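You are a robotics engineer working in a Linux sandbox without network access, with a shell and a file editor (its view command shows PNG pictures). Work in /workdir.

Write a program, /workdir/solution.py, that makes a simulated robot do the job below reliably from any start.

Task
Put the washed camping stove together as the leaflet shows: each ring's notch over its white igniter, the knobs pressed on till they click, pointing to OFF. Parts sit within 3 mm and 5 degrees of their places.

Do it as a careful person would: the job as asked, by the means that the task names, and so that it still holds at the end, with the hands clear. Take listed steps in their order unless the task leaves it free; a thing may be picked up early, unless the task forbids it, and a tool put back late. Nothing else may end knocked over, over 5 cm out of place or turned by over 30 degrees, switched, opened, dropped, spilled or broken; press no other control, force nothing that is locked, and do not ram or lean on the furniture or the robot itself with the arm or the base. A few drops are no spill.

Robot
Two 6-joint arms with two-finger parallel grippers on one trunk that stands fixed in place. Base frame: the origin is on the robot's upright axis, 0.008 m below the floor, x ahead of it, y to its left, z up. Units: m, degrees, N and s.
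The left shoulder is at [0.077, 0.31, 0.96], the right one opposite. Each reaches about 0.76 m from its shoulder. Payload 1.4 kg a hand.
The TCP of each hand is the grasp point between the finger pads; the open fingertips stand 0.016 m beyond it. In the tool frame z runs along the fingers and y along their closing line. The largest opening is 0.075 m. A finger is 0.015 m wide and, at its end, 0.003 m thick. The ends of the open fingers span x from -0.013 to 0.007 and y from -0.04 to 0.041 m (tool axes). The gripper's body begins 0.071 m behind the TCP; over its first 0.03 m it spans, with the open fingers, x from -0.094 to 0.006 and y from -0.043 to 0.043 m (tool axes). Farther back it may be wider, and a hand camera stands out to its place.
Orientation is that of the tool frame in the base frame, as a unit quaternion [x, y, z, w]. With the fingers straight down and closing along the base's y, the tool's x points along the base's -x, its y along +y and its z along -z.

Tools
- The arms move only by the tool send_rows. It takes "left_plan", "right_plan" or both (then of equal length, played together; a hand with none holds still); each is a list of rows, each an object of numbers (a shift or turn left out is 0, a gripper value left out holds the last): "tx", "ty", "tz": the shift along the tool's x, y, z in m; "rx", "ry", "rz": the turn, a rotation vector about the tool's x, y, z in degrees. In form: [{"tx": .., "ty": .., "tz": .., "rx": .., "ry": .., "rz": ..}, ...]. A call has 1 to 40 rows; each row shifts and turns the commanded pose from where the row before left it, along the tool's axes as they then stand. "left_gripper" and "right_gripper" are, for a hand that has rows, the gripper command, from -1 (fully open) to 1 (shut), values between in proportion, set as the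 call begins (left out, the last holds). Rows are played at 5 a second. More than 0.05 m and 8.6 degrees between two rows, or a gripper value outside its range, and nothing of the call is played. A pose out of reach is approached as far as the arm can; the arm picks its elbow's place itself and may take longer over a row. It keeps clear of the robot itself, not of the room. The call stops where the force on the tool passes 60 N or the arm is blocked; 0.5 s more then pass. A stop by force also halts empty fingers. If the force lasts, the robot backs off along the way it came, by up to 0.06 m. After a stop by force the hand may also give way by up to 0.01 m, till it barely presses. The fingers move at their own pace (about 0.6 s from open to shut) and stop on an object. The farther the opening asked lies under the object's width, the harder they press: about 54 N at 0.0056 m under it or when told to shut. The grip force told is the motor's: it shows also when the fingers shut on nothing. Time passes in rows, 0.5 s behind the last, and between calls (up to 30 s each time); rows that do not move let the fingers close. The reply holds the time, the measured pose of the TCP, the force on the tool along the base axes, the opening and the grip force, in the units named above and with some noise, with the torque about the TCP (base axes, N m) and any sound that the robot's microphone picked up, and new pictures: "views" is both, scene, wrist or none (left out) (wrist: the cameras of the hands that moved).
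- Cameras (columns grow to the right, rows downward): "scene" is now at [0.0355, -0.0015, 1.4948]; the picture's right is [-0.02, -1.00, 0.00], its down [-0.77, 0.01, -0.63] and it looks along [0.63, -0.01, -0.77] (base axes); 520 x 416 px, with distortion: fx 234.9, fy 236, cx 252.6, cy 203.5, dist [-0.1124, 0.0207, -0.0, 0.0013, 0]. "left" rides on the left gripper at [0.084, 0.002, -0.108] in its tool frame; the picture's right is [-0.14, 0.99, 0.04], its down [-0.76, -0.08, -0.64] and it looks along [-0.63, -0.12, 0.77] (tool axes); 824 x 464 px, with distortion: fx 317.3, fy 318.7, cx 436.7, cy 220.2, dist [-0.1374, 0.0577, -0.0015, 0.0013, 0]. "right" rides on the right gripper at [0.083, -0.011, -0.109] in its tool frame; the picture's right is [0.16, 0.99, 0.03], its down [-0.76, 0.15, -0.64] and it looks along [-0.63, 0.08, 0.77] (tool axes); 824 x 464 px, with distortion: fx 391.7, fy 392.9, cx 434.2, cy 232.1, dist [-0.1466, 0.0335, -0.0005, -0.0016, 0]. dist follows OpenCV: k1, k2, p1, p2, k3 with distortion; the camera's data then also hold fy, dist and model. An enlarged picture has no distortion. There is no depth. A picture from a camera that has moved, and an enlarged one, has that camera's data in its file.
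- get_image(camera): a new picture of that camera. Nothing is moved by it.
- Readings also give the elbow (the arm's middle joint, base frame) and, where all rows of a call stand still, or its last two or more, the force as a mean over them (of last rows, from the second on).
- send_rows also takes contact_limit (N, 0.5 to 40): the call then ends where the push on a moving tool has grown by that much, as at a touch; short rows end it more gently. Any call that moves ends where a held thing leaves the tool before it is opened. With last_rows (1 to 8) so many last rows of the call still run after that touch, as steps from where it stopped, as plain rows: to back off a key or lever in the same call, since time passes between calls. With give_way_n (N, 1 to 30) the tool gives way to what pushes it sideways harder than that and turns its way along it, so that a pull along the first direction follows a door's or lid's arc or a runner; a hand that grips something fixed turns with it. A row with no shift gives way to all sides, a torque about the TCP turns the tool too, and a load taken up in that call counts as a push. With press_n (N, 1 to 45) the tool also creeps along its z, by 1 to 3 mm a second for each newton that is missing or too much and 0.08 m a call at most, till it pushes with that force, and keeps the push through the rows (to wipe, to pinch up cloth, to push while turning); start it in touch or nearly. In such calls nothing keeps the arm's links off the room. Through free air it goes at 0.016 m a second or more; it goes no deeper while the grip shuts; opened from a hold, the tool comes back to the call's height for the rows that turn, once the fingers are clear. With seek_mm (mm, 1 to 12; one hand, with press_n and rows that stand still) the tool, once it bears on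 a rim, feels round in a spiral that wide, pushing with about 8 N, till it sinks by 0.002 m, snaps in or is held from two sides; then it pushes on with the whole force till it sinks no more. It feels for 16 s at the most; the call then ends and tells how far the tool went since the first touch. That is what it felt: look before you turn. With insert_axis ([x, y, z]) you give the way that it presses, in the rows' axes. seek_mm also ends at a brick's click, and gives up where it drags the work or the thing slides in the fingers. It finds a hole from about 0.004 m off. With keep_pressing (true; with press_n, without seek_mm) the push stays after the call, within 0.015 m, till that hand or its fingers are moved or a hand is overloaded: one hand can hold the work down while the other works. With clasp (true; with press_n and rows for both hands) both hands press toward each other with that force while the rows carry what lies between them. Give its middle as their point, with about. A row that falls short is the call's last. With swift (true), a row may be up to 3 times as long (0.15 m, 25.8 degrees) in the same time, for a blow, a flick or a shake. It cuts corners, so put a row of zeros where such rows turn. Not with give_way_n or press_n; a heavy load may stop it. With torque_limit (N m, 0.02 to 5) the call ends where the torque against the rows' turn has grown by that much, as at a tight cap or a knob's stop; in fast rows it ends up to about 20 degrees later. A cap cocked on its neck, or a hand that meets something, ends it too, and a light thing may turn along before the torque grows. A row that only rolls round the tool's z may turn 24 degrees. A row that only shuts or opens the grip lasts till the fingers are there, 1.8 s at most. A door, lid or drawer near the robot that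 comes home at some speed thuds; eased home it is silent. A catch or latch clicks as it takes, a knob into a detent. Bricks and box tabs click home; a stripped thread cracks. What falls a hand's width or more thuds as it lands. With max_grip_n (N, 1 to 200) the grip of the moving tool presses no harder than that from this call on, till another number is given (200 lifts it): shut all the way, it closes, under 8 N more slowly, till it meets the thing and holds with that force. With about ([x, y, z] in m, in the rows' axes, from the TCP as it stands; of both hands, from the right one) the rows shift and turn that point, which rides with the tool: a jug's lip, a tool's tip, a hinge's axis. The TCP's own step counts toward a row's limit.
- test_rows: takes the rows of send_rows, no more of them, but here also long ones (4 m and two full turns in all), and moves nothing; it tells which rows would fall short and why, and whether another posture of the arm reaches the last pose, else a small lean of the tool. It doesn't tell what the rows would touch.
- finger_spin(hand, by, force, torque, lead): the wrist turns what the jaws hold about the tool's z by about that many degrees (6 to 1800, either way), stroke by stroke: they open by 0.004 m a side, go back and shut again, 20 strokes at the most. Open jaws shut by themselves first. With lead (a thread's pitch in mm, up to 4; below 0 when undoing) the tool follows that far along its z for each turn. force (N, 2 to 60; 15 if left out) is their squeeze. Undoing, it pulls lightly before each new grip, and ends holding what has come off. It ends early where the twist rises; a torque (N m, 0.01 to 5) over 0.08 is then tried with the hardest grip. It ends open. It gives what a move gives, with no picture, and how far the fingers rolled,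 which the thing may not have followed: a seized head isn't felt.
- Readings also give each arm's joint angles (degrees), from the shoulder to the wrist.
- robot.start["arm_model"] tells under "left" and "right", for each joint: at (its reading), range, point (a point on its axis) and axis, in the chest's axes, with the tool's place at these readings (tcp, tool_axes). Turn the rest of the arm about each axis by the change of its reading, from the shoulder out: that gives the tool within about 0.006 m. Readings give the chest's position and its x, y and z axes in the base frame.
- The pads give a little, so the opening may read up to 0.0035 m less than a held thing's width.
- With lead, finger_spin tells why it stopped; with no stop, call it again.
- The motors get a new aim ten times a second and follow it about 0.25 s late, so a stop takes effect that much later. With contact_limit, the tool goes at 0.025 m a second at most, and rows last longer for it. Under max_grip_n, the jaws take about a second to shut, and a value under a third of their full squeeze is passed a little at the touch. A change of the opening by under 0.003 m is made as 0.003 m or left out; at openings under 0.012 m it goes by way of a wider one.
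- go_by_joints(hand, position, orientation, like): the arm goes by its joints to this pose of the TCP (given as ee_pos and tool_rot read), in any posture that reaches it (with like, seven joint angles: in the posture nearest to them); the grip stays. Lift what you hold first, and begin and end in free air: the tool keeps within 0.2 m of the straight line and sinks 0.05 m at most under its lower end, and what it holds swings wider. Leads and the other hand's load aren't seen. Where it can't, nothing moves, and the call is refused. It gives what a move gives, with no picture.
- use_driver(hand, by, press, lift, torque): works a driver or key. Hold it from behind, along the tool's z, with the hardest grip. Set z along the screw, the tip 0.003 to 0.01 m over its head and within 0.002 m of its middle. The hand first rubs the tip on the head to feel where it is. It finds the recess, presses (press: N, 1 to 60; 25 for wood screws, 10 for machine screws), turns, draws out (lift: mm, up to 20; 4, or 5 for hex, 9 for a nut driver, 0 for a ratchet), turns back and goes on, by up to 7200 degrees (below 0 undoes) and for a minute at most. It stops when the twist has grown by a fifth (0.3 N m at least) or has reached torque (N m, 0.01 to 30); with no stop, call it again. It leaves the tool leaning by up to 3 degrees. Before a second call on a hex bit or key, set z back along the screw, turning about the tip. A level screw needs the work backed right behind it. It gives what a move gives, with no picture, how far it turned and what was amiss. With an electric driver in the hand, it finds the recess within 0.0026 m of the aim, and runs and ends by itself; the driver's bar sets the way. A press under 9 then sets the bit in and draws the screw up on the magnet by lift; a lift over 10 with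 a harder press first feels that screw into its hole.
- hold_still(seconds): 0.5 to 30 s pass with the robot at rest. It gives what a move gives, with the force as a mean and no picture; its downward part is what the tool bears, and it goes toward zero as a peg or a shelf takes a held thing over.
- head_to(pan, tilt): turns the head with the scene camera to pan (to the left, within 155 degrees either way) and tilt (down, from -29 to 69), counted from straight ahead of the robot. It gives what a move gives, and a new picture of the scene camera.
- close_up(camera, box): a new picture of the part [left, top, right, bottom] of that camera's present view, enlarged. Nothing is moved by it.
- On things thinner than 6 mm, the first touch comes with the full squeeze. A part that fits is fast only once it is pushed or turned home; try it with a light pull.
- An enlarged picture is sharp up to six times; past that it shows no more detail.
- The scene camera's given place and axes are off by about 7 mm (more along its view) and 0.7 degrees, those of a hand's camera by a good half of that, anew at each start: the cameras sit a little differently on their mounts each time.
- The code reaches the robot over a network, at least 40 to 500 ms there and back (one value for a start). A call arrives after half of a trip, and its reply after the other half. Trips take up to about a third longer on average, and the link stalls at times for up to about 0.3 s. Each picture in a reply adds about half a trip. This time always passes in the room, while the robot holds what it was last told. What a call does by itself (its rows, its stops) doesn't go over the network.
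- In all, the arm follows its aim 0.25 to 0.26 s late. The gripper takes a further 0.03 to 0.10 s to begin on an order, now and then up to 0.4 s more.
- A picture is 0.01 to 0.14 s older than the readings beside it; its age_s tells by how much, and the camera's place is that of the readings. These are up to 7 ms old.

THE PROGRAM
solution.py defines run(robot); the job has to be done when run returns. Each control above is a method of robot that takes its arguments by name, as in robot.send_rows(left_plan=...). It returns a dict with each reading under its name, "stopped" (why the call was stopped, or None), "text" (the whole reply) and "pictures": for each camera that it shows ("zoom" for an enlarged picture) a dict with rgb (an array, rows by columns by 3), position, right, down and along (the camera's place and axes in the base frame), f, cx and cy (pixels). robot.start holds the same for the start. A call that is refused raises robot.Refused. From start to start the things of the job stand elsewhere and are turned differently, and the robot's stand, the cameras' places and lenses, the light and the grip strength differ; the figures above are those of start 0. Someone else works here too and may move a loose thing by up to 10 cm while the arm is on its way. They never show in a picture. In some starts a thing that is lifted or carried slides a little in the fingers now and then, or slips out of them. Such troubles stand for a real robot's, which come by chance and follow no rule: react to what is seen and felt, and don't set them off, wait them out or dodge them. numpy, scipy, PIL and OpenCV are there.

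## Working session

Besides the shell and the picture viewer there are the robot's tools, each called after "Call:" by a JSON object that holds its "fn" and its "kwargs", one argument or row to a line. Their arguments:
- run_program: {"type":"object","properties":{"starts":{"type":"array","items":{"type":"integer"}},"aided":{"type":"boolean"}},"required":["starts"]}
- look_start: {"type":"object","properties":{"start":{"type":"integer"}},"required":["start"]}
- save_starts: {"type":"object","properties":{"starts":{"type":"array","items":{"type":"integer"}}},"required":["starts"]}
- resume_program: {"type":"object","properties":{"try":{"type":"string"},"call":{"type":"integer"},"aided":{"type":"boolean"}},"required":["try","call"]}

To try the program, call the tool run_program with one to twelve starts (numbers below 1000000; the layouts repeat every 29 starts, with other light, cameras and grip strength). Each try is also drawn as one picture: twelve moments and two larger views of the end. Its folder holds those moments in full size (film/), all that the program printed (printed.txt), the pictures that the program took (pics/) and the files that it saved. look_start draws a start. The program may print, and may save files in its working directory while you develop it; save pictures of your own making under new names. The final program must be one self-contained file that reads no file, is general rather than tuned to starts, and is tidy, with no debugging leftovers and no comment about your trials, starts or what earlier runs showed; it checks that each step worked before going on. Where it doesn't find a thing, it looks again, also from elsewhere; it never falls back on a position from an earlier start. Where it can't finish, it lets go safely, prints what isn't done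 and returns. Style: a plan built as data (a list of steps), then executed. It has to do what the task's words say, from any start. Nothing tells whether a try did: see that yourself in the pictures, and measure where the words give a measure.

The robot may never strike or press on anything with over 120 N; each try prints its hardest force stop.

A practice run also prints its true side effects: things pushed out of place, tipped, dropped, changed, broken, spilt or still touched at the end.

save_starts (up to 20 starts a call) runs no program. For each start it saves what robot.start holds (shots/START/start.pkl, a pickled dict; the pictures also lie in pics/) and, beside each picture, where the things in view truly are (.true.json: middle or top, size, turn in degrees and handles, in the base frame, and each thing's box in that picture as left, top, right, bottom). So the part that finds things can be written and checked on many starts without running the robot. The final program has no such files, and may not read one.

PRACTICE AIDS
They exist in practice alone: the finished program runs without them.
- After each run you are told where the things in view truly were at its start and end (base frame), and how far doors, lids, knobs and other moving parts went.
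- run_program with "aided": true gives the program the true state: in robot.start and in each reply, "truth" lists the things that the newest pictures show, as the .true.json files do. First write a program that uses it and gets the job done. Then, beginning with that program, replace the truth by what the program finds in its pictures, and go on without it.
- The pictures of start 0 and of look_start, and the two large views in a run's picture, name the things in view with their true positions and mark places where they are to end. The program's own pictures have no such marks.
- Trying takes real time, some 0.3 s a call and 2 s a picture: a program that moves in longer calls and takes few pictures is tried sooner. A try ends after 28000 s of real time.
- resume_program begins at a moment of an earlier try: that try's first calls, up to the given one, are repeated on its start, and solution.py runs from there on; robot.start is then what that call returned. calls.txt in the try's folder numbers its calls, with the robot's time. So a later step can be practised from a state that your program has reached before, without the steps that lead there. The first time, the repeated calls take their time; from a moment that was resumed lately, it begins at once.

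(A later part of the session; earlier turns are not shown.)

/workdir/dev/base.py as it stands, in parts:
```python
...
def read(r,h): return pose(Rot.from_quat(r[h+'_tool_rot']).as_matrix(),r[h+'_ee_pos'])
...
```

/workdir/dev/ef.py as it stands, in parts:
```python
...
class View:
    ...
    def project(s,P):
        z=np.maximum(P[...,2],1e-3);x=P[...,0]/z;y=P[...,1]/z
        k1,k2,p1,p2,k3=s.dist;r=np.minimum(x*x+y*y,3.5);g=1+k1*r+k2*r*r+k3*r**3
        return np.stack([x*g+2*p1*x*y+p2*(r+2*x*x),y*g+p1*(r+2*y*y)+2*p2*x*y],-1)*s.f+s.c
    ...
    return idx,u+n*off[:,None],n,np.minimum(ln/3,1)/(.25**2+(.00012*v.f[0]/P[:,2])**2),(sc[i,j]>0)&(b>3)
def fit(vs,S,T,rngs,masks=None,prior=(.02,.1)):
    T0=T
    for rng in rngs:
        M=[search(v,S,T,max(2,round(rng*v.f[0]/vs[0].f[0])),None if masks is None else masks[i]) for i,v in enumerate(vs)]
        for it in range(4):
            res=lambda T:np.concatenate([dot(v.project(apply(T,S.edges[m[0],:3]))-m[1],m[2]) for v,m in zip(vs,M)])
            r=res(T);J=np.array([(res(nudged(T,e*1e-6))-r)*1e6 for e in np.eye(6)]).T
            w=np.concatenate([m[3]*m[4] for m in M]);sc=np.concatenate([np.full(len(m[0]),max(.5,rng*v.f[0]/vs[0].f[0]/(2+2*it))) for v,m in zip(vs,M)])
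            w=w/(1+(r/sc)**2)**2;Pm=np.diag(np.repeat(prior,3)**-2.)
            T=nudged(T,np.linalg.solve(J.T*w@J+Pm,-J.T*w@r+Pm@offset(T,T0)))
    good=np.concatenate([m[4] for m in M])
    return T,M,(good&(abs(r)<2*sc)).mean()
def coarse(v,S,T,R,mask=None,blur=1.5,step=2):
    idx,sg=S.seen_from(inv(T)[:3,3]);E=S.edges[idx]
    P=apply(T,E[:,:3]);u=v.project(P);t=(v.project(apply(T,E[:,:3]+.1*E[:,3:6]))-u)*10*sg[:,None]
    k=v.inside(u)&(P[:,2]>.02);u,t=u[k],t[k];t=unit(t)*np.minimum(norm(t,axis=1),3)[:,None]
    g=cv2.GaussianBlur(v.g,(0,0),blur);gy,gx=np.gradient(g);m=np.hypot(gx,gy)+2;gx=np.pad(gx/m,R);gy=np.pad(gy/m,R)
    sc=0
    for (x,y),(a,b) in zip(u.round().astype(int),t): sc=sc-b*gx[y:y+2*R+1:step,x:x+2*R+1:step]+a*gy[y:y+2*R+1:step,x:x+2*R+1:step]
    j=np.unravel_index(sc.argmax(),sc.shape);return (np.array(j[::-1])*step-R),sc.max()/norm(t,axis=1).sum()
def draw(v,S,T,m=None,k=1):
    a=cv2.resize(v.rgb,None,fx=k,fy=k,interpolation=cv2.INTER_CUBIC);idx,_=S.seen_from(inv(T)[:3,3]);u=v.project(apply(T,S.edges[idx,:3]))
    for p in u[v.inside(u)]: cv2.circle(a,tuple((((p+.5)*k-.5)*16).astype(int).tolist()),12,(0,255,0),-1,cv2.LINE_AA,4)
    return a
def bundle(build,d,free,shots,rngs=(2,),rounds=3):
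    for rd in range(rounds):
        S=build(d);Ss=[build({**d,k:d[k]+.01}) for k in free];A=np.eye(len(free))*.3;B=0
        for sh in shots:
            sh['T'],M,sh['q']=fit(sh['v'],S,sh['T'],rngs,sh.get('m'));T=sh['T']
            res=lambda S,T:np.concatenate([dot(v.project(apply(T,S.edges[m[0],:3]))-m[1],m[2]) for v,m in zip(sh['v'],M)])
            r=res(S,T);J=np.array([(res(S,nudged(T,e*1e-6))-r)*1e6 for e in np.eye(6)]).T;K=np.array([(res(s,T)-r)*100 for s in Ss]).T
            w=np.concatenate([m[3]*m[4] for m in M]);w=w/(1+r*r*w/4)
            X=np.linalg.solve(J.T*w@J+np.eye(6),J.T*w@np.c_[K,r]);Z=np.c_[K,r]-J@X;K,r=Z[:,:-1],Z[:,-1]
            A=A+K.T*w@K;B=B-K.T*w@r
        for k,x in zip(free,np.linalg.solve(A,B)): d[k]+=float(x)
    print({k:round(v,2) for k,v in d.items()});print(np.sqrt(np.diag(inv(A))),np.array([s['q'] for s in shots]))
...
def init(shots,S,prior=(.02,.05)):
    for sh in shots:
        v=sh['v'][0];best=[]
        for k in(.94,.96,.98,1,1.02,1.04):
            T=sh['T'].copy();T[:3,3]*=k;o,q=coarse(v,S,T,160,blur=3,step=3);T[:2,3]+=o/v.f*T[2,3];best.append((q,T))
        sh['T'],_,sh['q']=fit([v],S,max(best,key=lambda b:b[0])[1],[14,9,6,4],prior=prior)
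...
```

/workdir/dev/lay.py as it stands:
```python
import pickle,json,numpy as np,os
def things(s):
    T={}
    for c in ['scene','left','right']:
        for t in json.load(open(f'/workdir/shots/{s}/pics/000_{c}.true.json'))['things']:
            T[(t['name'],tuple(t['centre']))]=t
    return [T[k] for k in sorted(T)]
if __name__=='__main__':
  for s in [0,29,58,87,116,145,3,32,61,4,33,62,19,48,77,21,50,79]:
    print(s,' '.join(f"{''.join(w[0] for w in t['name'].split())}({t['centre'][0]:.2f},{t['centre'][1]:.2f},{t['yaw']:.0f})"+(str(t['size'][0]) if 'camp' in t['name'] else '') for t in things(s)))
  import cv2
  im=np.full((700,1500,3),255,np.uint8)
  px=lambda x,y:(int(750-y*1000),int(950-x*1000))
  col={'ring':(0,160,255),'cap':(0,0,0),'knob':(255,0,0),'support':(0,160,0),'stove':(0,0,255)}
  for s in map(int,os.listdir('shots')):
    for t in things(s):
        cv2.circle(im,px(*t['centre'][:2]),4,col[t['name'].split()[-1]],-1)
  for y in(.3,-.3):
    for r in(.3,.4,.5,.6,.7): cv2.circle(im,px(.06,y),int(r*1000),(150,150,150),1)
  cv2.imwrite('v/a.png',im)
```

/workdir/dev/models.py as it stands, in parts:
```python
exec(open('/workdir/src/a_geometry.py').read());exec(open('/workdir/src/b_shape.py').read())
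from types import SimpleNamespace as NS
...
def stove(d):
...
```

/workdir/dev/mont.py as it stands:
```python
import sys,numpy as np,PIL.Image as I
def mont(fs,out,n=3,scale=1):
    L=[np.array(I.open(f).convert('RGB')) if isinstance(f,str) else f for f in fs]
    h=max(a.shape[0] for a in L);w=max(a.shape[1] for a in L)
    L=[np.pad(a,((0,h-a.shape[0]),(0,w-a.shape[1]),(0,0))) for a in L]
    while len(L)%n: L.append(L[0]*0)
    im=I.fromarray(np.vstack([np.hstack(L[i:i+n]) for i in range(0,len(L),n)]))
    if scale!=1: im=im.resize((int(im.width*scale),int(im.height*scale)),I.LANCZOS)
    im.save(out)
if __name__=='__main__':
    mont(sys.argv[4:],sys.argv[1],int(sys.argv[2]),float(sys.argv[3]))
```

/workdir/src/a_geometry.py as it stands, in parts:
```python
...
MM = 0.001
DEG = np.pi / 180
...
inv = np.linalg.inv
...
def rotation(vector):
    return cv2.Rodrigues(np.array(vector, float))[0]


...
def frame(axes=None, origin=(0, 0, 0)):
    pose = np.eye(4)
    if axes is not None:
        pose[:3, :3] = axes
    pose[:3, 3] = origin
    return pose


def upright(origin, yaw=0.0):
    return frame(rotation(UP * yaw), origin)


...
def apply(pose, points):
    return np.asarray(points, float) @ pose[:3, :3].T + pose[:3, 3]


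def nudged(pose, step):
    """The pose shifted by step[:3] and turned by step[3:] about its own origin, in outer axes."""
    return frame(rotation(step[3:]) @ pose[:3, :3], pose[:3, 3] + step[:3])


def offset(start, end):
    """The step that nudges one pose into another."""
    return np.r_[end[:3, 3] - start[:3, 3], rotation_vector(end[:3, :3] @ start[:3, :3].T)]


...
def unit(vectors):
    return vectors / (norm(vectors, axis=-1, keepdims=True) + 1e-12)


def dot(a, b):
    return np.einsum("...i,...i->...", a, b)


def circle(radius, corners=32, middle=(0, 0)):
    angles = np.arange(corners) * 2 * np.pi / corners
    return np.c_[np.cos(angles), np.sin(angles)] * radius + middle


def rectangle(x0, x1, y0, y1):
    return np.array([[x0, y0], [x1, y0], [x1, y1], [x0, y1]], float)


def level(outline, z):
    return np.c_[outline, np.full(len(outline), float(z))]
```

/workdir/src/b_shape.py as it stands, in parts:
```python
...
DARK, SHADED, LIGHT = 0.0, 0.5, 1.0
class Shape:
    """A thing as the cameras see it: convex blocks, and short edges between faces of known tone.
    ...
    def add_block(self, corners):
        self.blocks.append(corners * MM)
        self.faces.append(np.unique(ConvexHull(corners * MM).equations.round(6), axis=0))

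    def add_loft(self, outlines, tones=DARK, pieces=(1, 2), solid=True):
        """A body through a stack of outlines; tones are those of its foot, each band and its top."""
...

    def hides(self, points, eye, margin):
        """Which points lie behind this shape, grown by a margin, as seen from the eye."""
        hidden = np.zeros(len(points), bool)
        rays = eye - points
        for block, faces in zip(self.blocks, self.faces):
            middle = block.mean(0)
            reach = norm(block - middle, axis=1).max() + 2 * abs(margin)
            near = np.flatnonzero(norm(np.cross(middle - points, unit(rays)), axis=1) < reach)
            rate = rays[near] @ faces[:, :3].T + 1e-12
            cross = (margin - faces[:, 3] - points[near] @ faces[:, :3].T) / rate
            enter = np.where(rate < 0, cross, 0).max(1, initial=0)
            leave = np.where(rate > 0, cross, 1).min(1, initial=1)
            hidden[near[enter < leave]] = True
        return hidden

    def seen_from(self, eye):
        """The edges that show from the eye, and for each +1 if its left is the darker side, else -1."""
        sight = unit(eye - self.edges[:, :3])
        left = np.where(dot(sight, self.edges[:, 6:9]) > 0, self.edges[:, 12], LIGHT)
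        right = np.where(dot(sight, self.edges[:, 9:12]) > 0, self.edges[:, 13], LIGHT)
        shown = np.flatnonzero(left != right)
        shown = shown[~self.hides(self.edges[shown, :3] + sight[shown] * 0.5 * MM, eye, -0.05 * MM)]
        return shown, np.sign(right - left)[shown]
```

View /workdir/v/a.png

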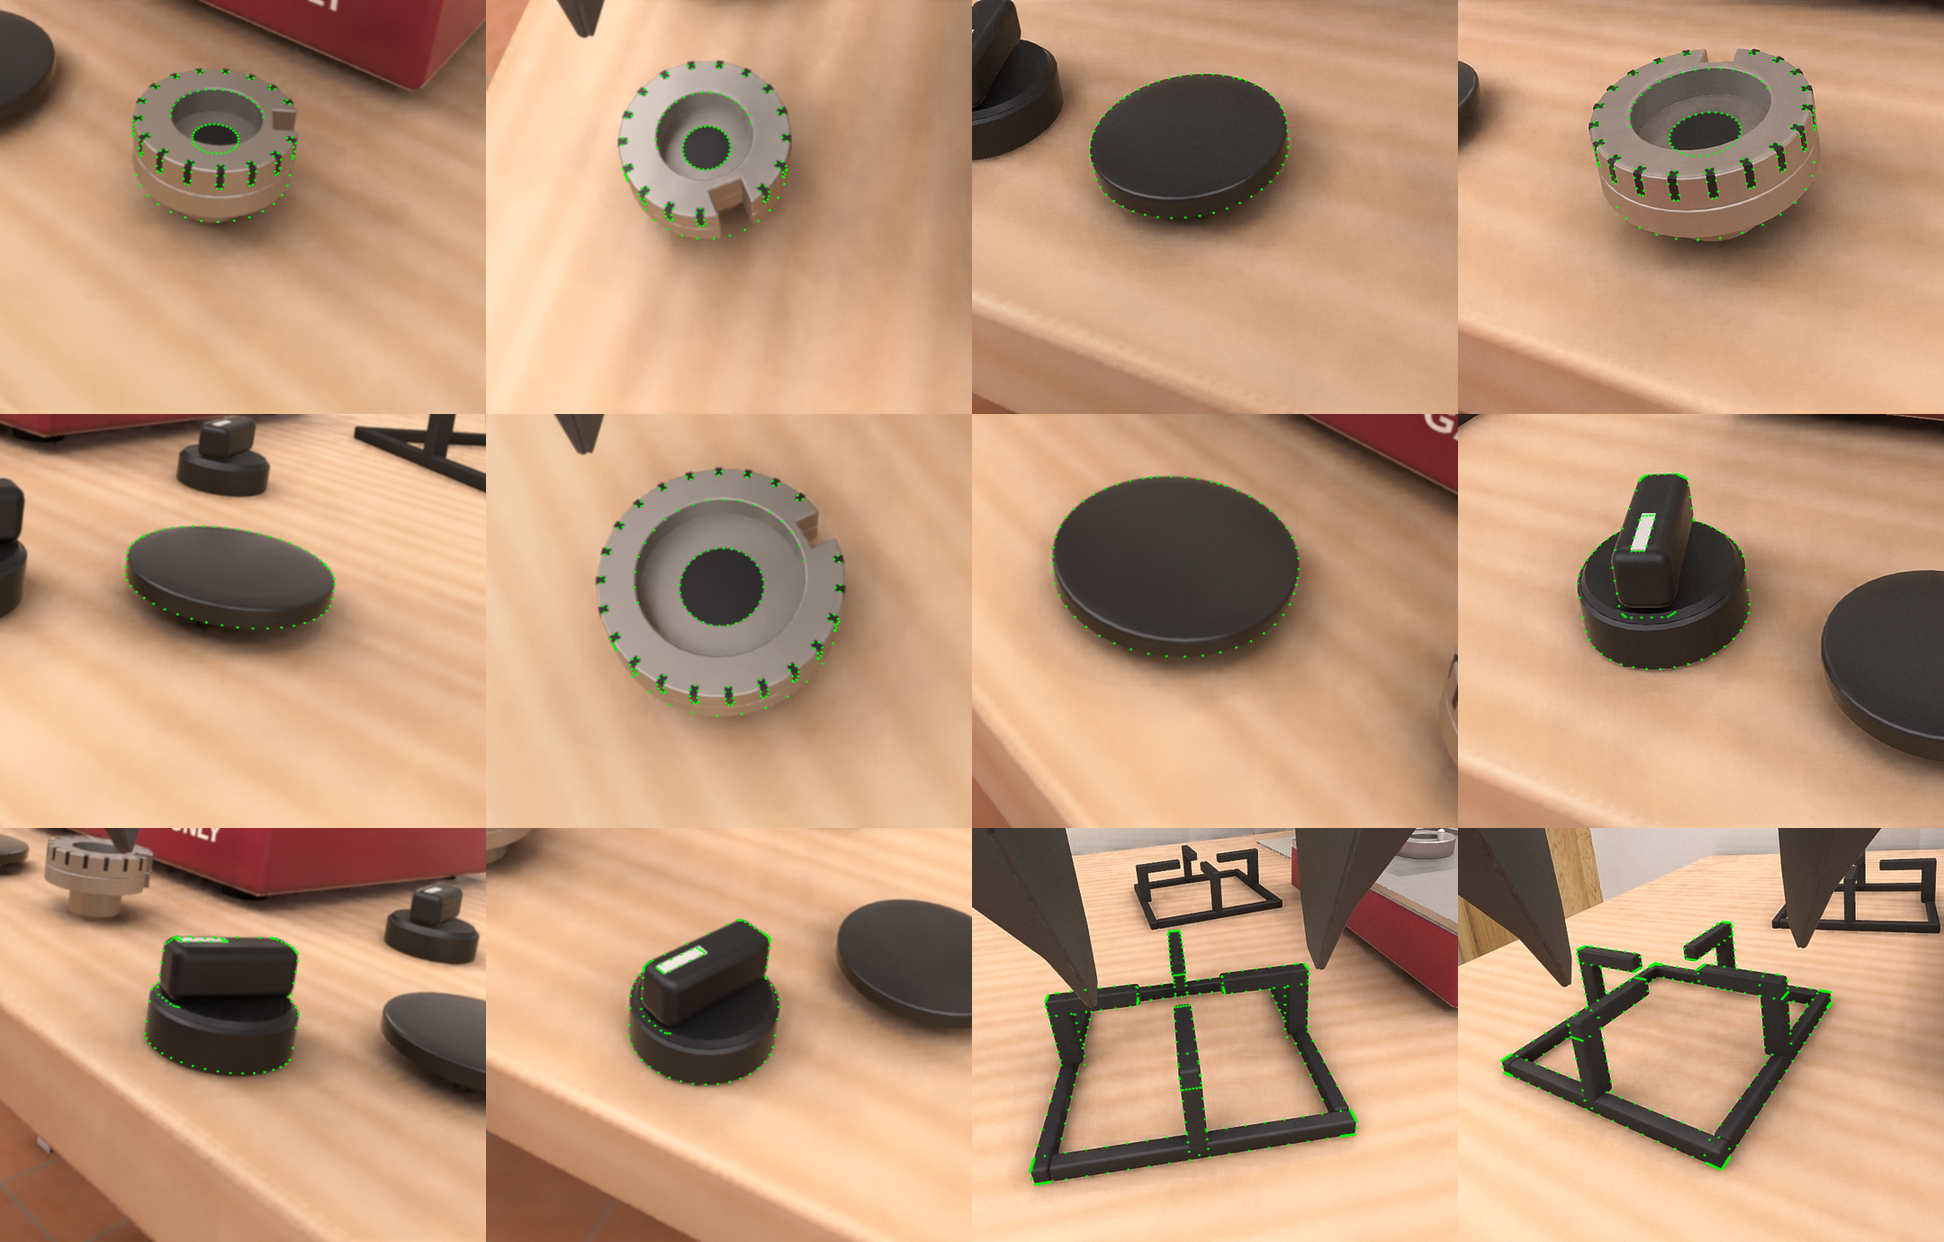

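```bash
cd /workdir; python3 - <<'E'
s=open('src/b_shape.py').read()
s=s.replace('''    def hides(self, points, eye, margin):''','''    def hides(self, points, eye, margin):''')
s=s[:s.index('    def seen_from')]+'''    def seen_from(self, eye):
        """The edges that show from the eye, and for each +1 if its left is the darker side, else -1."""
        sight = unit(eye - self.edges[:, :3])
        facing = np.c_[dot(sight, self.edges[:, 6:9]), dot(sight, self.edges[:, 9:12])] > 0
        left, right = np.where(facing, self.edges[:, 12:], LIGHT).T
        shown = np.flatnonzero(left != right)
        # An outline is lost in front of the same shape as well as behind it.
        start = np.where(facing[shown].all(1), 0.5 * MM, -0.3)[:, None]
        shown = shown[~self.hides(self.edges[shown, :3] + sight[shown] * start, eye, -0.05 * MM)]
        return shown, np.sign(right - left)[shown]
'''
open('src/b_shape.py','w').write(s)
E
cat >> dev/models.py <<'E'
FIN=dict(tip=16,xf0=5,xf1=6.5,xf2=6.5,xf3=6.3,xb0=-1,xb1=-3.5,xb2=-22,xb3=-42,t0=2,t1=2.3,t2=5,t3=14,t4=21,z2=-14,z3=-38,z4=-56,xb4=-70,gap=0)
def fingers(d,w=75):
    d=NS(**d);S=Shape()
    st=[(d.z4,d.xb4,d.xf3,d.t4),(d.z3,d.xb3,d.xf3,d.t3),(d.z2,d.xb2,d.xf2,d.t2),(d.tip-2,d.xb1,d.xf1,d.t1),(d.tip,d.xb0,d.xf0,d.t0)]
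    for sg in(1,-1):
        o=[level(rectangle(a,b,*sorted([sg*(w/2+d.gap),sg*(w/2+d.gap+t)])),z) for z,a,b,t in st]
        n=len(S.edges);S.add_loft(o,[LIGHT,DARK,DARK,DARK,DARK,DARK],pieces=(3,10),solid=False)
        for a,b in zip(o,o[1:]): S.add_block(np.r_[a,b])
    S.edges[S.edges[:,2]<(d.z4+.1)*MM,12:]=LIGHT
    return S
E
cat > dev/m4.py <<'E'
from ef import *
import os
L=pickle.load(open('runs/009_start25/log.pkl','rb'))
rd=lambda r,h:frame(Rotation.from_quat(r[h+'_tool_rot']).as_matrix(),r[h+'_ee_pos'])
d=dict(FIN);sh=[]
for p in L:
    if p['tag']=='finger':
        v=View(p,(.3,.5,.2));sh.append(dict(v=[v],T=inv(v.pose)@rd(p['state'],'right')))
init(sh,fingers(d));free=[k for k in d if k not in('tip','xf1','xf3','z3','z4','gap')]
bundle(fingers,d,free,sh,(8,5),5);bundle(fingers,d,free,sh,(3,),4)
own=[]
for s in sorted(map(int,os.listdir('shots'))):
    r=pickle.load(open(f'shots/{s}/start.pkl','rb'))
    for h in('left','right'):
        v=View(r['pictures'][h],(.4,.5,.1));T0=inv(v.pose)@rd(r,h);T=T0.copy();o,q=coarse(v,fingers(d),T,30);T[:2,3]+=o/v.f*T[2,3]
        T,_,q=fit([v],fingers(d),T,[10,6,4,3],prior=(.004,.007));own.append(dict(v=[v],T=T,T0=T0))
bundle(fingers,d,free+['gap'],sh+own[::5],(3,),5)
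for pr in((.004,.1),(.004,.005),(.004,.0005)):
    E=[]
    for o in own:
        T=o['T'].copy();T[:3,:3]=o['T0'][:3,:3]
        T,_,q=fit(o['v'],fingers(d),T,[8,4,3,2],prior=pr);o['T']=T;E.append(np.r_[offset(np.eye(4),inv(o['T0'])@T)/[MM,MM,MM,DEG,DEG,DEG],q])
    print(np.mean(E,0),np.std(E,0),np.abs(E).max(0))
mont([draw(s['v'][0],fingers(d),s['T']) for s in(sh[0],sh[10],own[0],own[5])],'v/a.png',2)
E
python3 dev/m4.py
```

```text
{'tip': 16, 'xf0': 5.07, 'xf1': 6.5, 'xf2': 7.07, 'xf3': 6.3, 'xb0': -2.29, 'xb1': -3.15, 'xb2': -22.98, 'xb3': -41.8, 't0': 2.42, 't1': 1.68, 't2': 6.14, 't3': 14.82, 't4': 22.41, 'z2': -15.86, 'z3': -38, 'z4': -56, 'xb4': -63.93, 'gap': 0}
[0.17 0.07 0.17 0.14 0.19 0.17 0.15 0.08 0.08 0.09 0.11 0.2  0.28] [0.37 0.52 0.51 0.41 0.48 0.45 0.44 0.32 0.52 0.22 0.54 0.47 0.55 0.58]
{'tip': 16, 'xf0': 4.69, 'xf1': 6.5, 'xf2': 6.98, 'xf3': 6.3, 'xb0': -3.49, 'xb1': -3.14, 'xb2': -23.88, 'xb3': -41.28, 't0': 3.33, 't1': 1.69, 't2': 6.79, 't3': 15.5, 't4': 23.15, 'z2': -16.7, 'z3': -38, 'z4': -56, 'xb4': -60.67, 'gap': 0}
[0.17 0.06 0.13 0.15 0.19 0.15 0.1  0.07 0.09 0.09 0.11 0.21 0.25] [0.37 0.48 0.63 0.4  0.43 0.53 0.53 0.24 0.49 0.21 0.58 0.47 0.53 0.54]
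{'tip': 16, 'xf0': 4.82, 'xf1': 6.5, 'xf2': 6.83, 'xf3': 6.3, 'xb0': -3.55, 'xb1': -2.09, 'xb2': -24.8, 'xb3': -40.65, 't0': 2.78, 't1': 1.84, 't2': 6.94, 't3': 16.3, 't4': 23.63, 'z2': -16.2, 'z3': -38, 'z4': -56, 'xb4': -58.86, 'gap': -2.06}
[0.13 0.05 0.11 0.12 0.25 0.14 0.11 0.05 0.07 0.09 0.11 0.23 0.21 0.22] [0.4  0.52 0.55 0.37 0.51 0.48 0.55 0.23 0.45 0.23 0.47 0.32 0.46 0.47 0.52 0.36 0.44 0.39 0.59 0.41 0.41 0.29 0.62 0.39 0.48 0.48 0.18 0.42 0.48 0.48 0.57 0.51]
[ 4.15  0.02 -1.45  0.16 -0.79  0.21  0.57] [3.02 2.4  3.89 0.77 0.28 1.27 0.05] [11.41  6.61  8.87  4.1   1.33  5.41  0.7 ]
[ 4.09 -0.06 -1.19  0.03 -0.57 -0.02  0.55] [3.04 2.41 3.79 0.21 0.22 0.14 0.05] [11.23  6.86  8.64  0.77  0.98  0.38  0.72]
[ 4.34 -0.03 -1.26  0.   -0.01 -0.    0.48] [3.01 2.39 3.83 0.01 0.   0.   0.06] [11.26  6.92  8.21  0.02  0.02  0.01  0.66]
```

View /workdir/v/a.png

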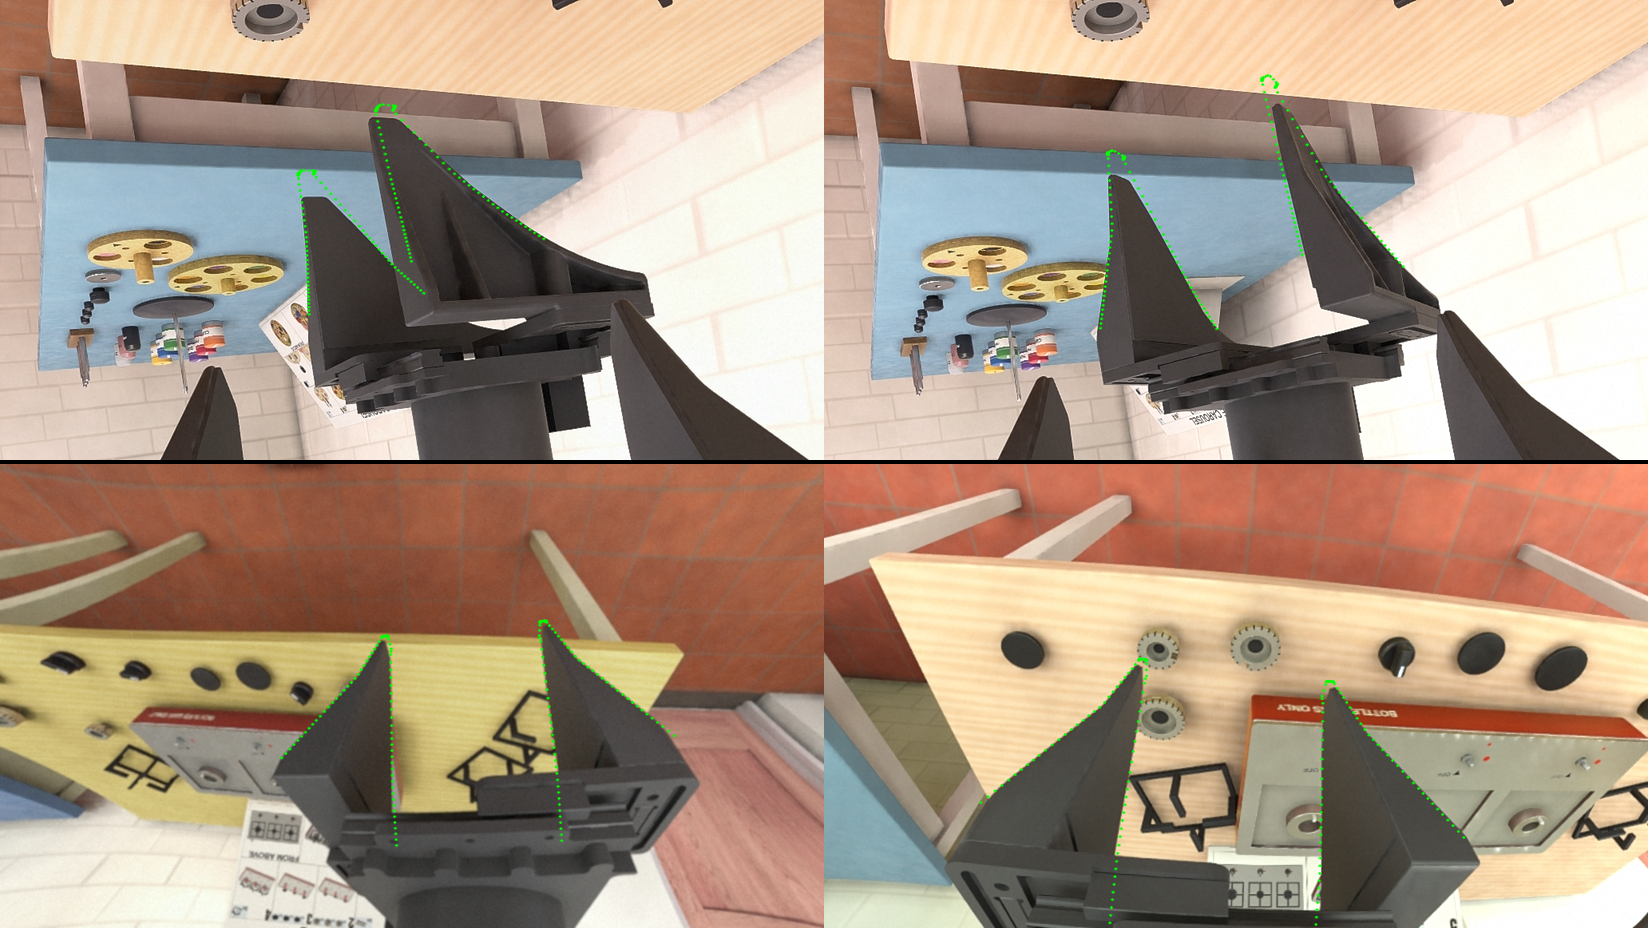

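```bash
cd /workdir; cat > dev/m5.py <<'E'
from ef import *
L=pickle.load(open('runs/009_start25/log.pkl','rb'))
rd=lambda r,h:frame(Rotation.from_quat(r[h+'_tool_rot']).as_matrix(),r[h+'_ee_pos'])
ims=[]
for i,ax,c in[(39,1,37.5),(59,0,3)]:
    p=L[i];v=View(p);T=inv(v.pose)@rd(p['state'],'right');print(inv(T)[:3,3])
    a,z=np.meshgrid(np.arange(-110,50,.2)+(30 if ax==0 else 0),np.arange(-110,40,.2))
    X=np.stack([a,0*a+c,z] if ax==1 else [0*a+c,a,z],-1)*MM
    im=cv2.remap(v.rgb,v.project(apply(T,X)).astype('f'),None,cv2.INTER_CUBIC);im=(255*(im/255)**.6).astype('uint8')
    for k in range(0,800,50):
        im[k:k+1,::3]=(0,0,255);im[::3,k]=(0,0,255)
        cv2.putText(im,str(int(round(a[0,k]))),(k,12),0,.4,(255,0,0))
        if k<750:cv2.putText(im,str(int(round(z[k,0]))),(0,k),0,.4,(255,0,0))
    ims.append(im)
mont(ims,'v/a.png',2)
E
python3 dev/m5.py
```

```text
[-0.03  0.32 -0.12]
[ 0.29 -0.05 -0.12]
```

View /workdir/v/a.png

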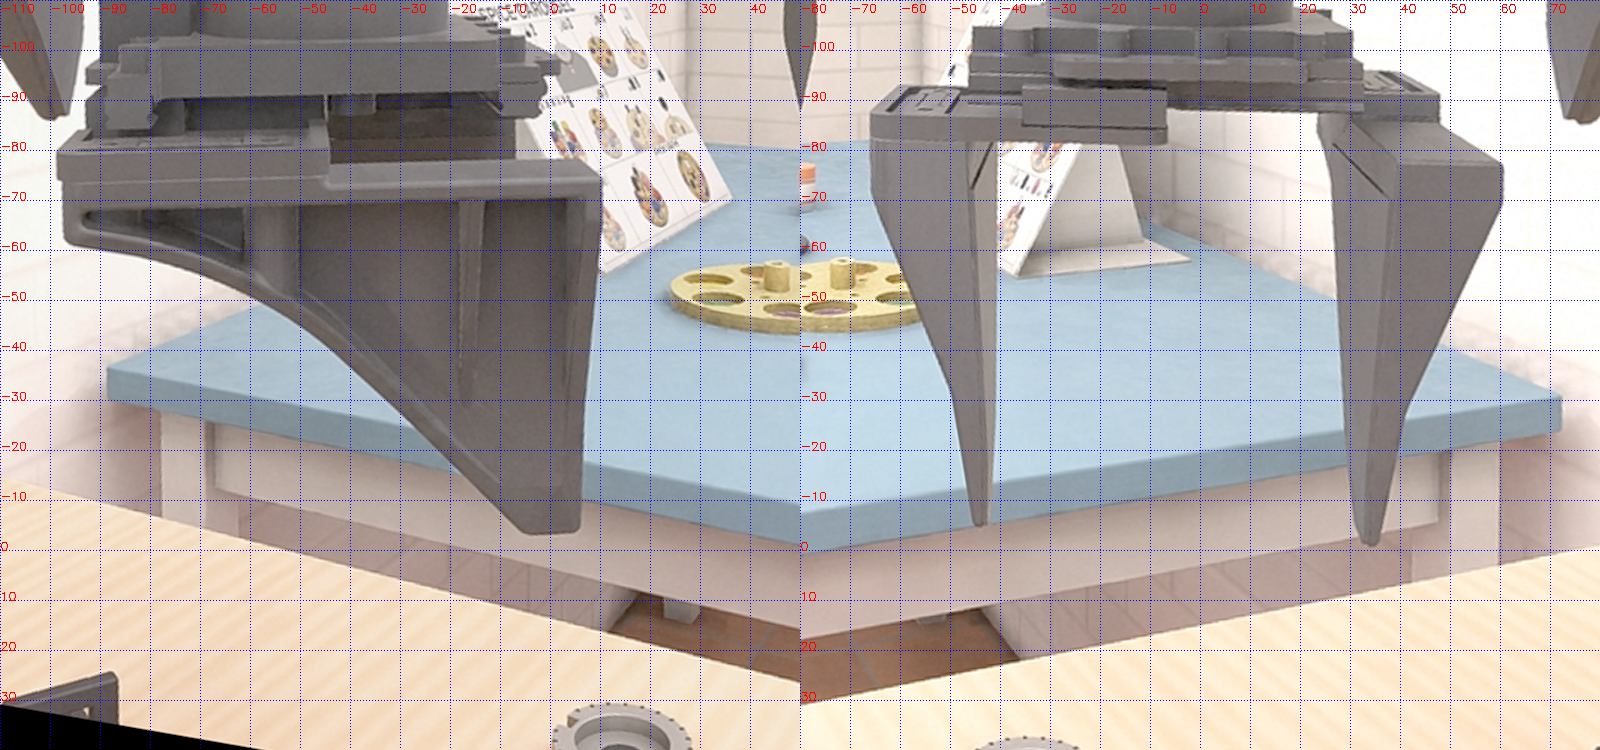

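```bash
cd /workdir; python3 - <<'E'
s=open('dev/ef.py').read()
s=s.replace("sh['T'],M,sh['q']=fit(sh['v'],S,sh['T'],rngs,sh.get('m'));T=sh['T']","sh['T'],M,sh['q']=fit(sh['v'],S,sh['T'],rngs,sh.get('m'),sh.get('pr',(.02,.1)),sh.get('T0'));T=sh['T']")
s=s.replace("prior=(.02,.1)):\n    T0=T","prior=(.02,.1),T0=None):\n    T0=T if T0 is None else T0")
s=s.replace("            X=np.linalg.solve(J.T*w@J+np.eye(6)","""            if 'T0' in sh: r=np.r_[r,offset(sh['T0'],T)];J=np.r_[J,np.eye(6)];K=np.r_[K,np.zeros((6,len(free)))];w=np.r_[w,np.repeat(sh['pr'],3)**-2.]
            X=np.linalg.solve(J.T*w@J+np.eye(6)""")
open('dev/ef.py','w').write(s)
s=open('dev/models.py').read()
s=s[:s.index('FIN=')]+'''
FIN=dict(tip=9,xf0=4,xf1=5,xf2=6.5,xf3=7.5,xb0=-4,xb1=-6,xb2=-29,xb3=-47,t0=2.5,t1=3,t2=7,t3=14,z2=-15,z3=-35,g0=0,g2=0,g3=0)
def fingers(d,w=75):
    d=NS(**d);S=Shape();e=lambda a,b:b+(b-a)*.75
    st=[(e(d.z2,d.z3),-80,e(d.xf2,d.xf3),d.g3,e(d.t2,d.t3)),(d.z3,d.xb3,d.xf3,d.g3,d.t3),(d.z2,d.xb2,d.xf2,d.g2,d.t2),(d.tip-1.2,d.xb1,d.xf1,d.g0,d.t1),(d.tip,d.xb0,d.xf0,d.g0,d.t0)]
    for sg in(1,-1):
        o=[level(rectangle(a,b,*sorted([sg*(w/2+g),sg*(w/2+t)])),z) for z,a,b,g,t in st]
        S.add_loft(o,pieces=(3,10),solid=False)
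        for a,b in zip(o,o[1:]): S.add_block(np.r_[a,b])
    S.edges[(S.edges[:,2]<(st[0][0]+.1)*MM)|(S.edges[:,0]<-.04),12:]=LIGHT
    S.edges[(S.edges[:,2]<(st[0][0]+.1)*MM)|(S.edges[:,0]<-.04),6:12]=0
    return S
'''
open('dev/models.py','w').write(s)
E
cat > dev/m4.py <<'E'
from ef import *
import os
L=pickle.load(open('runs/009_start25/log.pkl','rb'))
rd=lambda r,h:frame(Rotation.from_quat(r[h+'_tool_rot']).as_matrix(),r[h+'_ee_pos'])
d=dict(FIN);sh=[];own=[]
for s in sorted(map(int,os.listdir('shots'))):
    r=pickle.load(open(f'shots/{s}/start.pkl','rb'))
    for h in('left','right'):
        v=View(r['pictures'][h],(.4,.5,.1));T0=inv(v.pose)@rd(r,h);T=T0.copy();o,q=coarse(v,fingers(d),T,40);T[:2,3]+=o/v.f*T[2,3]
        T,_,q=fit([v],fingers(d),T,[10,6],prior=(.002,.002));own.append(dict(v=[v],T=T,T0=T0,pr=(.001,.0015)))
free=[k for k in d if k not in('z3','g0','g2')]
bundle(fingers,d,free,own,(8,),3)
for p in L:
    if p['tag']=='finger':
        v=View(p,(.3,.5,.2));T=frame(rotation([-2.3*DEG,0,0]))@inv(v.pose)@rd(p['state'],'right');best=[]
        for k in range(8):
            a=[dict(v=[v],T=nudged(T,np.random.randn(6)*[0,0,0,.03,.03,.03]))];init(a,fingers(d));a[0]['T'],_,a[0]['q']=fit([v],fingers(d),a[0]['T'],[6,4,3]);best+=a
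        sh.append(max(best,key=lambda a:a['q']))
print(np.array([a['q'] for a in sh]));sh=[a for a in sh if a['q']>.5]
bundle(fingers,d,free+['g0','g2'],own+sh*4,(4,3),6)
for pr in((.004,.1),(.004,.002),(.004,.0005)):
    E=[]
    for o in own:
        T,_,q=fit(o['v'],fingers(d),o['T'],[4,3,2],prior=pr,T0=o['T0']);E.append(np.r_[offset(np.eye(4),inv(o['T0'])@T)/[MM,MM,MM,DEG,DEG,DEG],q])
    print(np.mean(E,0),np.std(E,0),np.abs(E).max(0))
for i,p in enumerate(L):
    if p['tag']=='own':
        v=View(p,(.4,.5,.1));w=p['state']['left_width']*1000;T0=inv(v.pose)@rd(p['state'],'left');T,_,q=fit([v],fingers(d,w),own[50]['T'],[6,4,3,2],prior=(.004,.002),T0=T0);print(w,offset(np.eye(4),inv(T0)@T)/[MM,MM,MM,DEG,DEG,DEG],q)
mont([draw(s['v'][0],fingers(d),s['T']) for s in(sh[0],sh[-1],own[0],own[5])],'v/a.png',2)
E
python3 dev/m4.py | cut -c1-400 | grep -v '^ 0'
```

```text
{'tip': 15.91, 'xf0': 4.0, 'xf1': 6.88, 'xf2': 6.85, 'xf3': 7.41, 'xb0': -3.37, 'xb1': -6.72, 'xb2': -26.52, 'xb3': -52.59, 't0': 2.5, 't1': 2.44, 't2': 7.12, 't3': 16.26, 'z2': -11.51, 'z3': -35, 'g0': 0, 'g2': 0, 'g3': 2.97}
[0.11 0.2  0.11 0.13 0.13 0.23 0.12 0.13 0.58 1.83 0.02 0.05 0.1  0.15 0.13] [0.98 0.94 0.97 0.97 0.83 0.96 0.86 0.94 0.98 0.9  0.89 0.96 0.95 0.96 0.89 0.75 0.91 0.99 0.96 0.96 0.96 0.92 0.94 0.93 0.88 0.94 0.96 0.96 0.94 0.81 0.84 0.92 0.98
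[0.71 0.78 0.73 0.69 0.73 0.51 0.8  0.6  0.8  0.52 0.82 0.83 0.86 0.89]
{'tip': 16.21, 'xf0': 5.01, 'xf1': 6.81, 'xf2': 6.59, 'xf3': 6.62, 'xb0': -3.95, 'xb1': -6.29, 'xb2': -28.8, 'xb3': -49.93, 't0': 2.43, 't1': 2.52, 't2': 7.27, 't3': 17.24, 'z2': -10.97, 'z3': -35, 'g0': -0.02, 'g2': 0.55, 'g3': 2.4}
[0.41 0.29 0.28 0.28 0.28 0.32 0.32 0.4  0.65 0.14 0.14 0.16 0.28 0.33 0.15 0.13 0.13] [0.97 0.92 0.93 0.95 0.81 0.92 0.8  0.85 0.96 0.89 0.87 0.96 0.94 0.95 0.87 0.75 0.9  0.97 0.95 0.91 0.97 0.91 0.9  0.92 0.82 0.92 0.89 0.95 0.92 0.75 0.8  0.94 0.96
[ 0.01 -0.04 -0.33  0.06 -0.03  0.03  0.92] [3.21 2.32 4.04 0.25 0.24 0.27 0.05] [8.43 6.47 8.79 0.76 0.67 0.67 0.99]
[ 0.01 -0.05 -0.32  0.03 -0.01 -0.01  0.92] [3.19 2.35 4.04 0.18 0.12 0.11 0.05] [8.4  6.59 8.77 0.58 0.31 0.35 0.99]
[-0.   -0.04 -0.23  0.   -0.   -0.    0.87] [3.18 2.36 4.04 0.03 0.01 0.02 0.09] [8.42 6.68 8.8  0.05 0.02 0.03 0.99]
75.0 [-0.44  0.82 -4.71 -0.01  0.06  0.01] 0.9507042253521126
56.099999999999994 [-0.68  0.77 -4.52 -0.08  0.1   0.  ] 0.9859154929577465
38.0 [-0.25  0.75 -4.73 -0.07  0.1   0.02] 0.9647887323943662
18.9 [ 0.9   0.76 -6.16 -0.04  0.09  0.03] 0.9859154929577465
8.0 [ 1.88  0.83 -7.73 -0.05  0.03  0.03] 0.971830985915493
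0.0 [-8.16  0.34  3.   -0.06 -0.07  0.01] 0.7078651685393258
```

View /workdir/v/a.png

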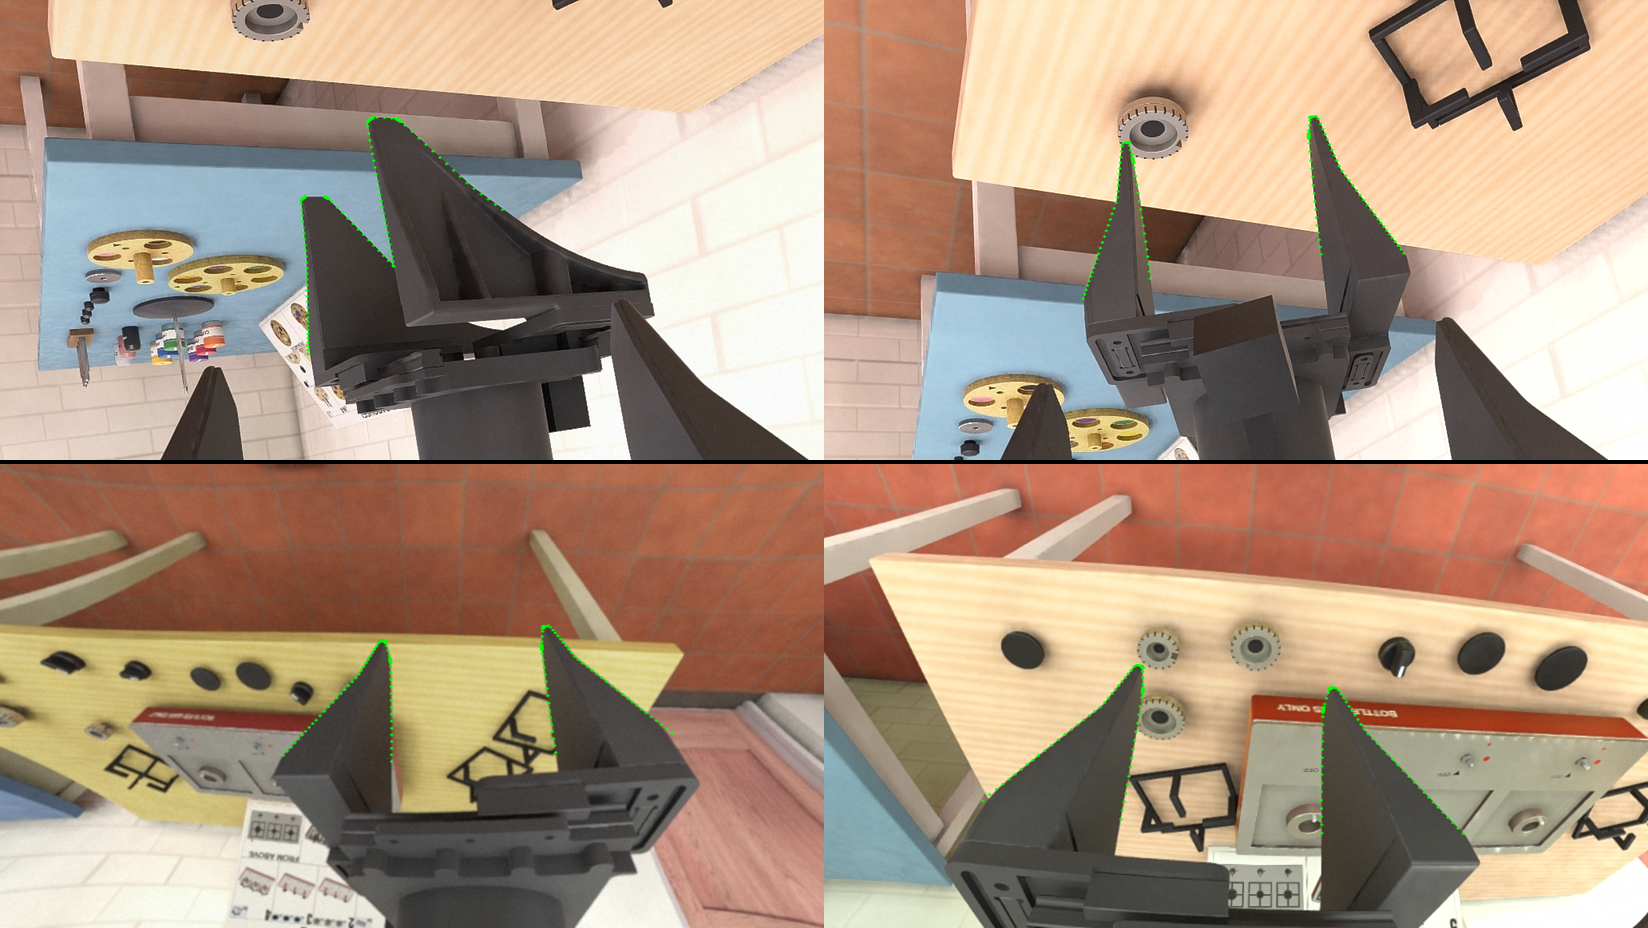

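```bash
cd /workdir; df -h . | tail -1; cat > dev/m6.py <<'E'
from ef import *
L=pickle.load(open('runs/009_start25/log.pkl','rb'));L8=pickle.load(open('runs/008_start25/log.pkl','rb'))
d,old=pickle.load(open('v/stovefit.pkl','rb'))
st=things(25)[0];s=st['size'][0]/.48
W=upright([*st['centre'][:2],st['foot_top_z'][0]],st['yaw']*DEG)@frame(origin=np.array([0,-.011,.055])*s)
def stove2(d):
    S=stove(d);e=NS(**d)
    for x in(-155,0,155):
        S.add_loft([level(circle(r,16,(x+e.sx,e.sy)),z) for r,z in[(e.sr,4),(e.sr,e.sz)]],[LIGHT,SHADED,SHADED],solid=False,pieces=(1,4))
        S.add_loft([level(circle(r,16,(x+e.sx,e.sy)),z) for r,z in[(e.cr,0),(e.cr,e.cz)]],[LIGHT,SHADED,LIGHT],solid=False)
    return S
d.update(H=50,plate=5,fy=119,sx=0,sr=3,sz=14,cr=7,cz=3,sy=-86.4);S=stove(d);shots=[]
for i,p in enumerate(L[:10]):
    if p['box'] is None:
        vs=[View(p),View(L[i+1])];ms=[cv2.dilate(cv2.morphologyEx((vs[0].rgb.max(2)<85).astype('uint8'),cv2.MORPH_OPEN,np.ones((11,11))),np.ones((15,15)))>0,None]
        T=frame(rotation([-2.3*DEG,0,0]))@inv(vs[0].pose)@W;T[:3,3]/=s;best=[]
        for a in itertools.product((-3,0,3),repeat=3):
            T1=frame(rotation(np.array(a)*DEG))@T;sh,q=coarse(vs[0],S,T1,20);best.append((q,frame(rotation([-sh[1]/vs[0].f[0],sh[0]/vs[0].f[0],0]))@T1))
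        best.sort(key=lambda b:-b[0])
        T,M,q=max((fit(vs[:1],S,b[1],[14,10,6,4,3,2],ms) for b in best[:8]),key=lambda r:r[2]);print(i,q)
        shots.append(dict(v=vs,T=T,m=ms,i=i))
shots.append(dict(v=[View(p) for p in L8[1:5]],T=old[0][1]))
bundle(stove,d,['H','plate','fy'],shots,(4,3),5)
T=dict(old)[35];v=View(L8[37])
def side(v,T,c,R=20):
    e=inv(T)[:3,3]-np.array(c)*MM;t=unit(np.cross(UP,e));a,z=np.meshgrid(np.arange(-R,R,.1),np.arange(26,-4,-.1))
    im=cv2.remap(v.rgb,v.project(apply(T,(np.array(c)+a[...,None]*t+z[...,None]*UP)*MM)).astype('f'),None,cv2.INTER_CUBIC)
    im[10::50,::4]=(0,0,255);im[::4,::50]=(0,0,255);return im
mont([side(v,T,[0,-86.4,0]),side(shots[4]['v'][1],shots[4]['T'],[155,-86.4,0]),side(View(L8[43]),dict(old)[41],[-155,-86.4,0]),side(View(L8[36]),T,[0,33.6-16,0])],'v/a.png',4)
E
python3 dev/m6.py
```

```text
/dev/vda        252G  2.0G   80G   3% /
0 0.8400770712909441
2 0.8345679012345679
4 0.8732943469785575
6 0.8763736263736264
8 0.8893280632411067
{'hy': 120, 'pitch': 155, 'wy': 33.6, 'wh': 65.4, 'wd': 4.9, 'sy': -86.4, 'd1x': -24.89, 'd1y': -86.36, 'd1r': 3.84, 'd2x': -16.97, 'd2y': -107.85, 'd2r': 2.26, 'ty0': -58.26, 'ty1': -66.42, 'tw': 4.36, 'H': 45.46, 'plate': 0.92, 'fy': 120.39, 'r0': 23.91, 'r1': 19.88, 'r2': 27.88, 'h0': 12.09, 'h1': 10.13, 'h2': 14.11, 'bt': 8.02, 'bt2': 8.14, 'wh2': 65.54, 'sx': 0, 'sr': 3, 'sz': 14, 'cr': 7, 'cz': 3}
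[0.15 0.11 0.09] [0.98 0.82 0.94 0.91 0.94 0.92]
```

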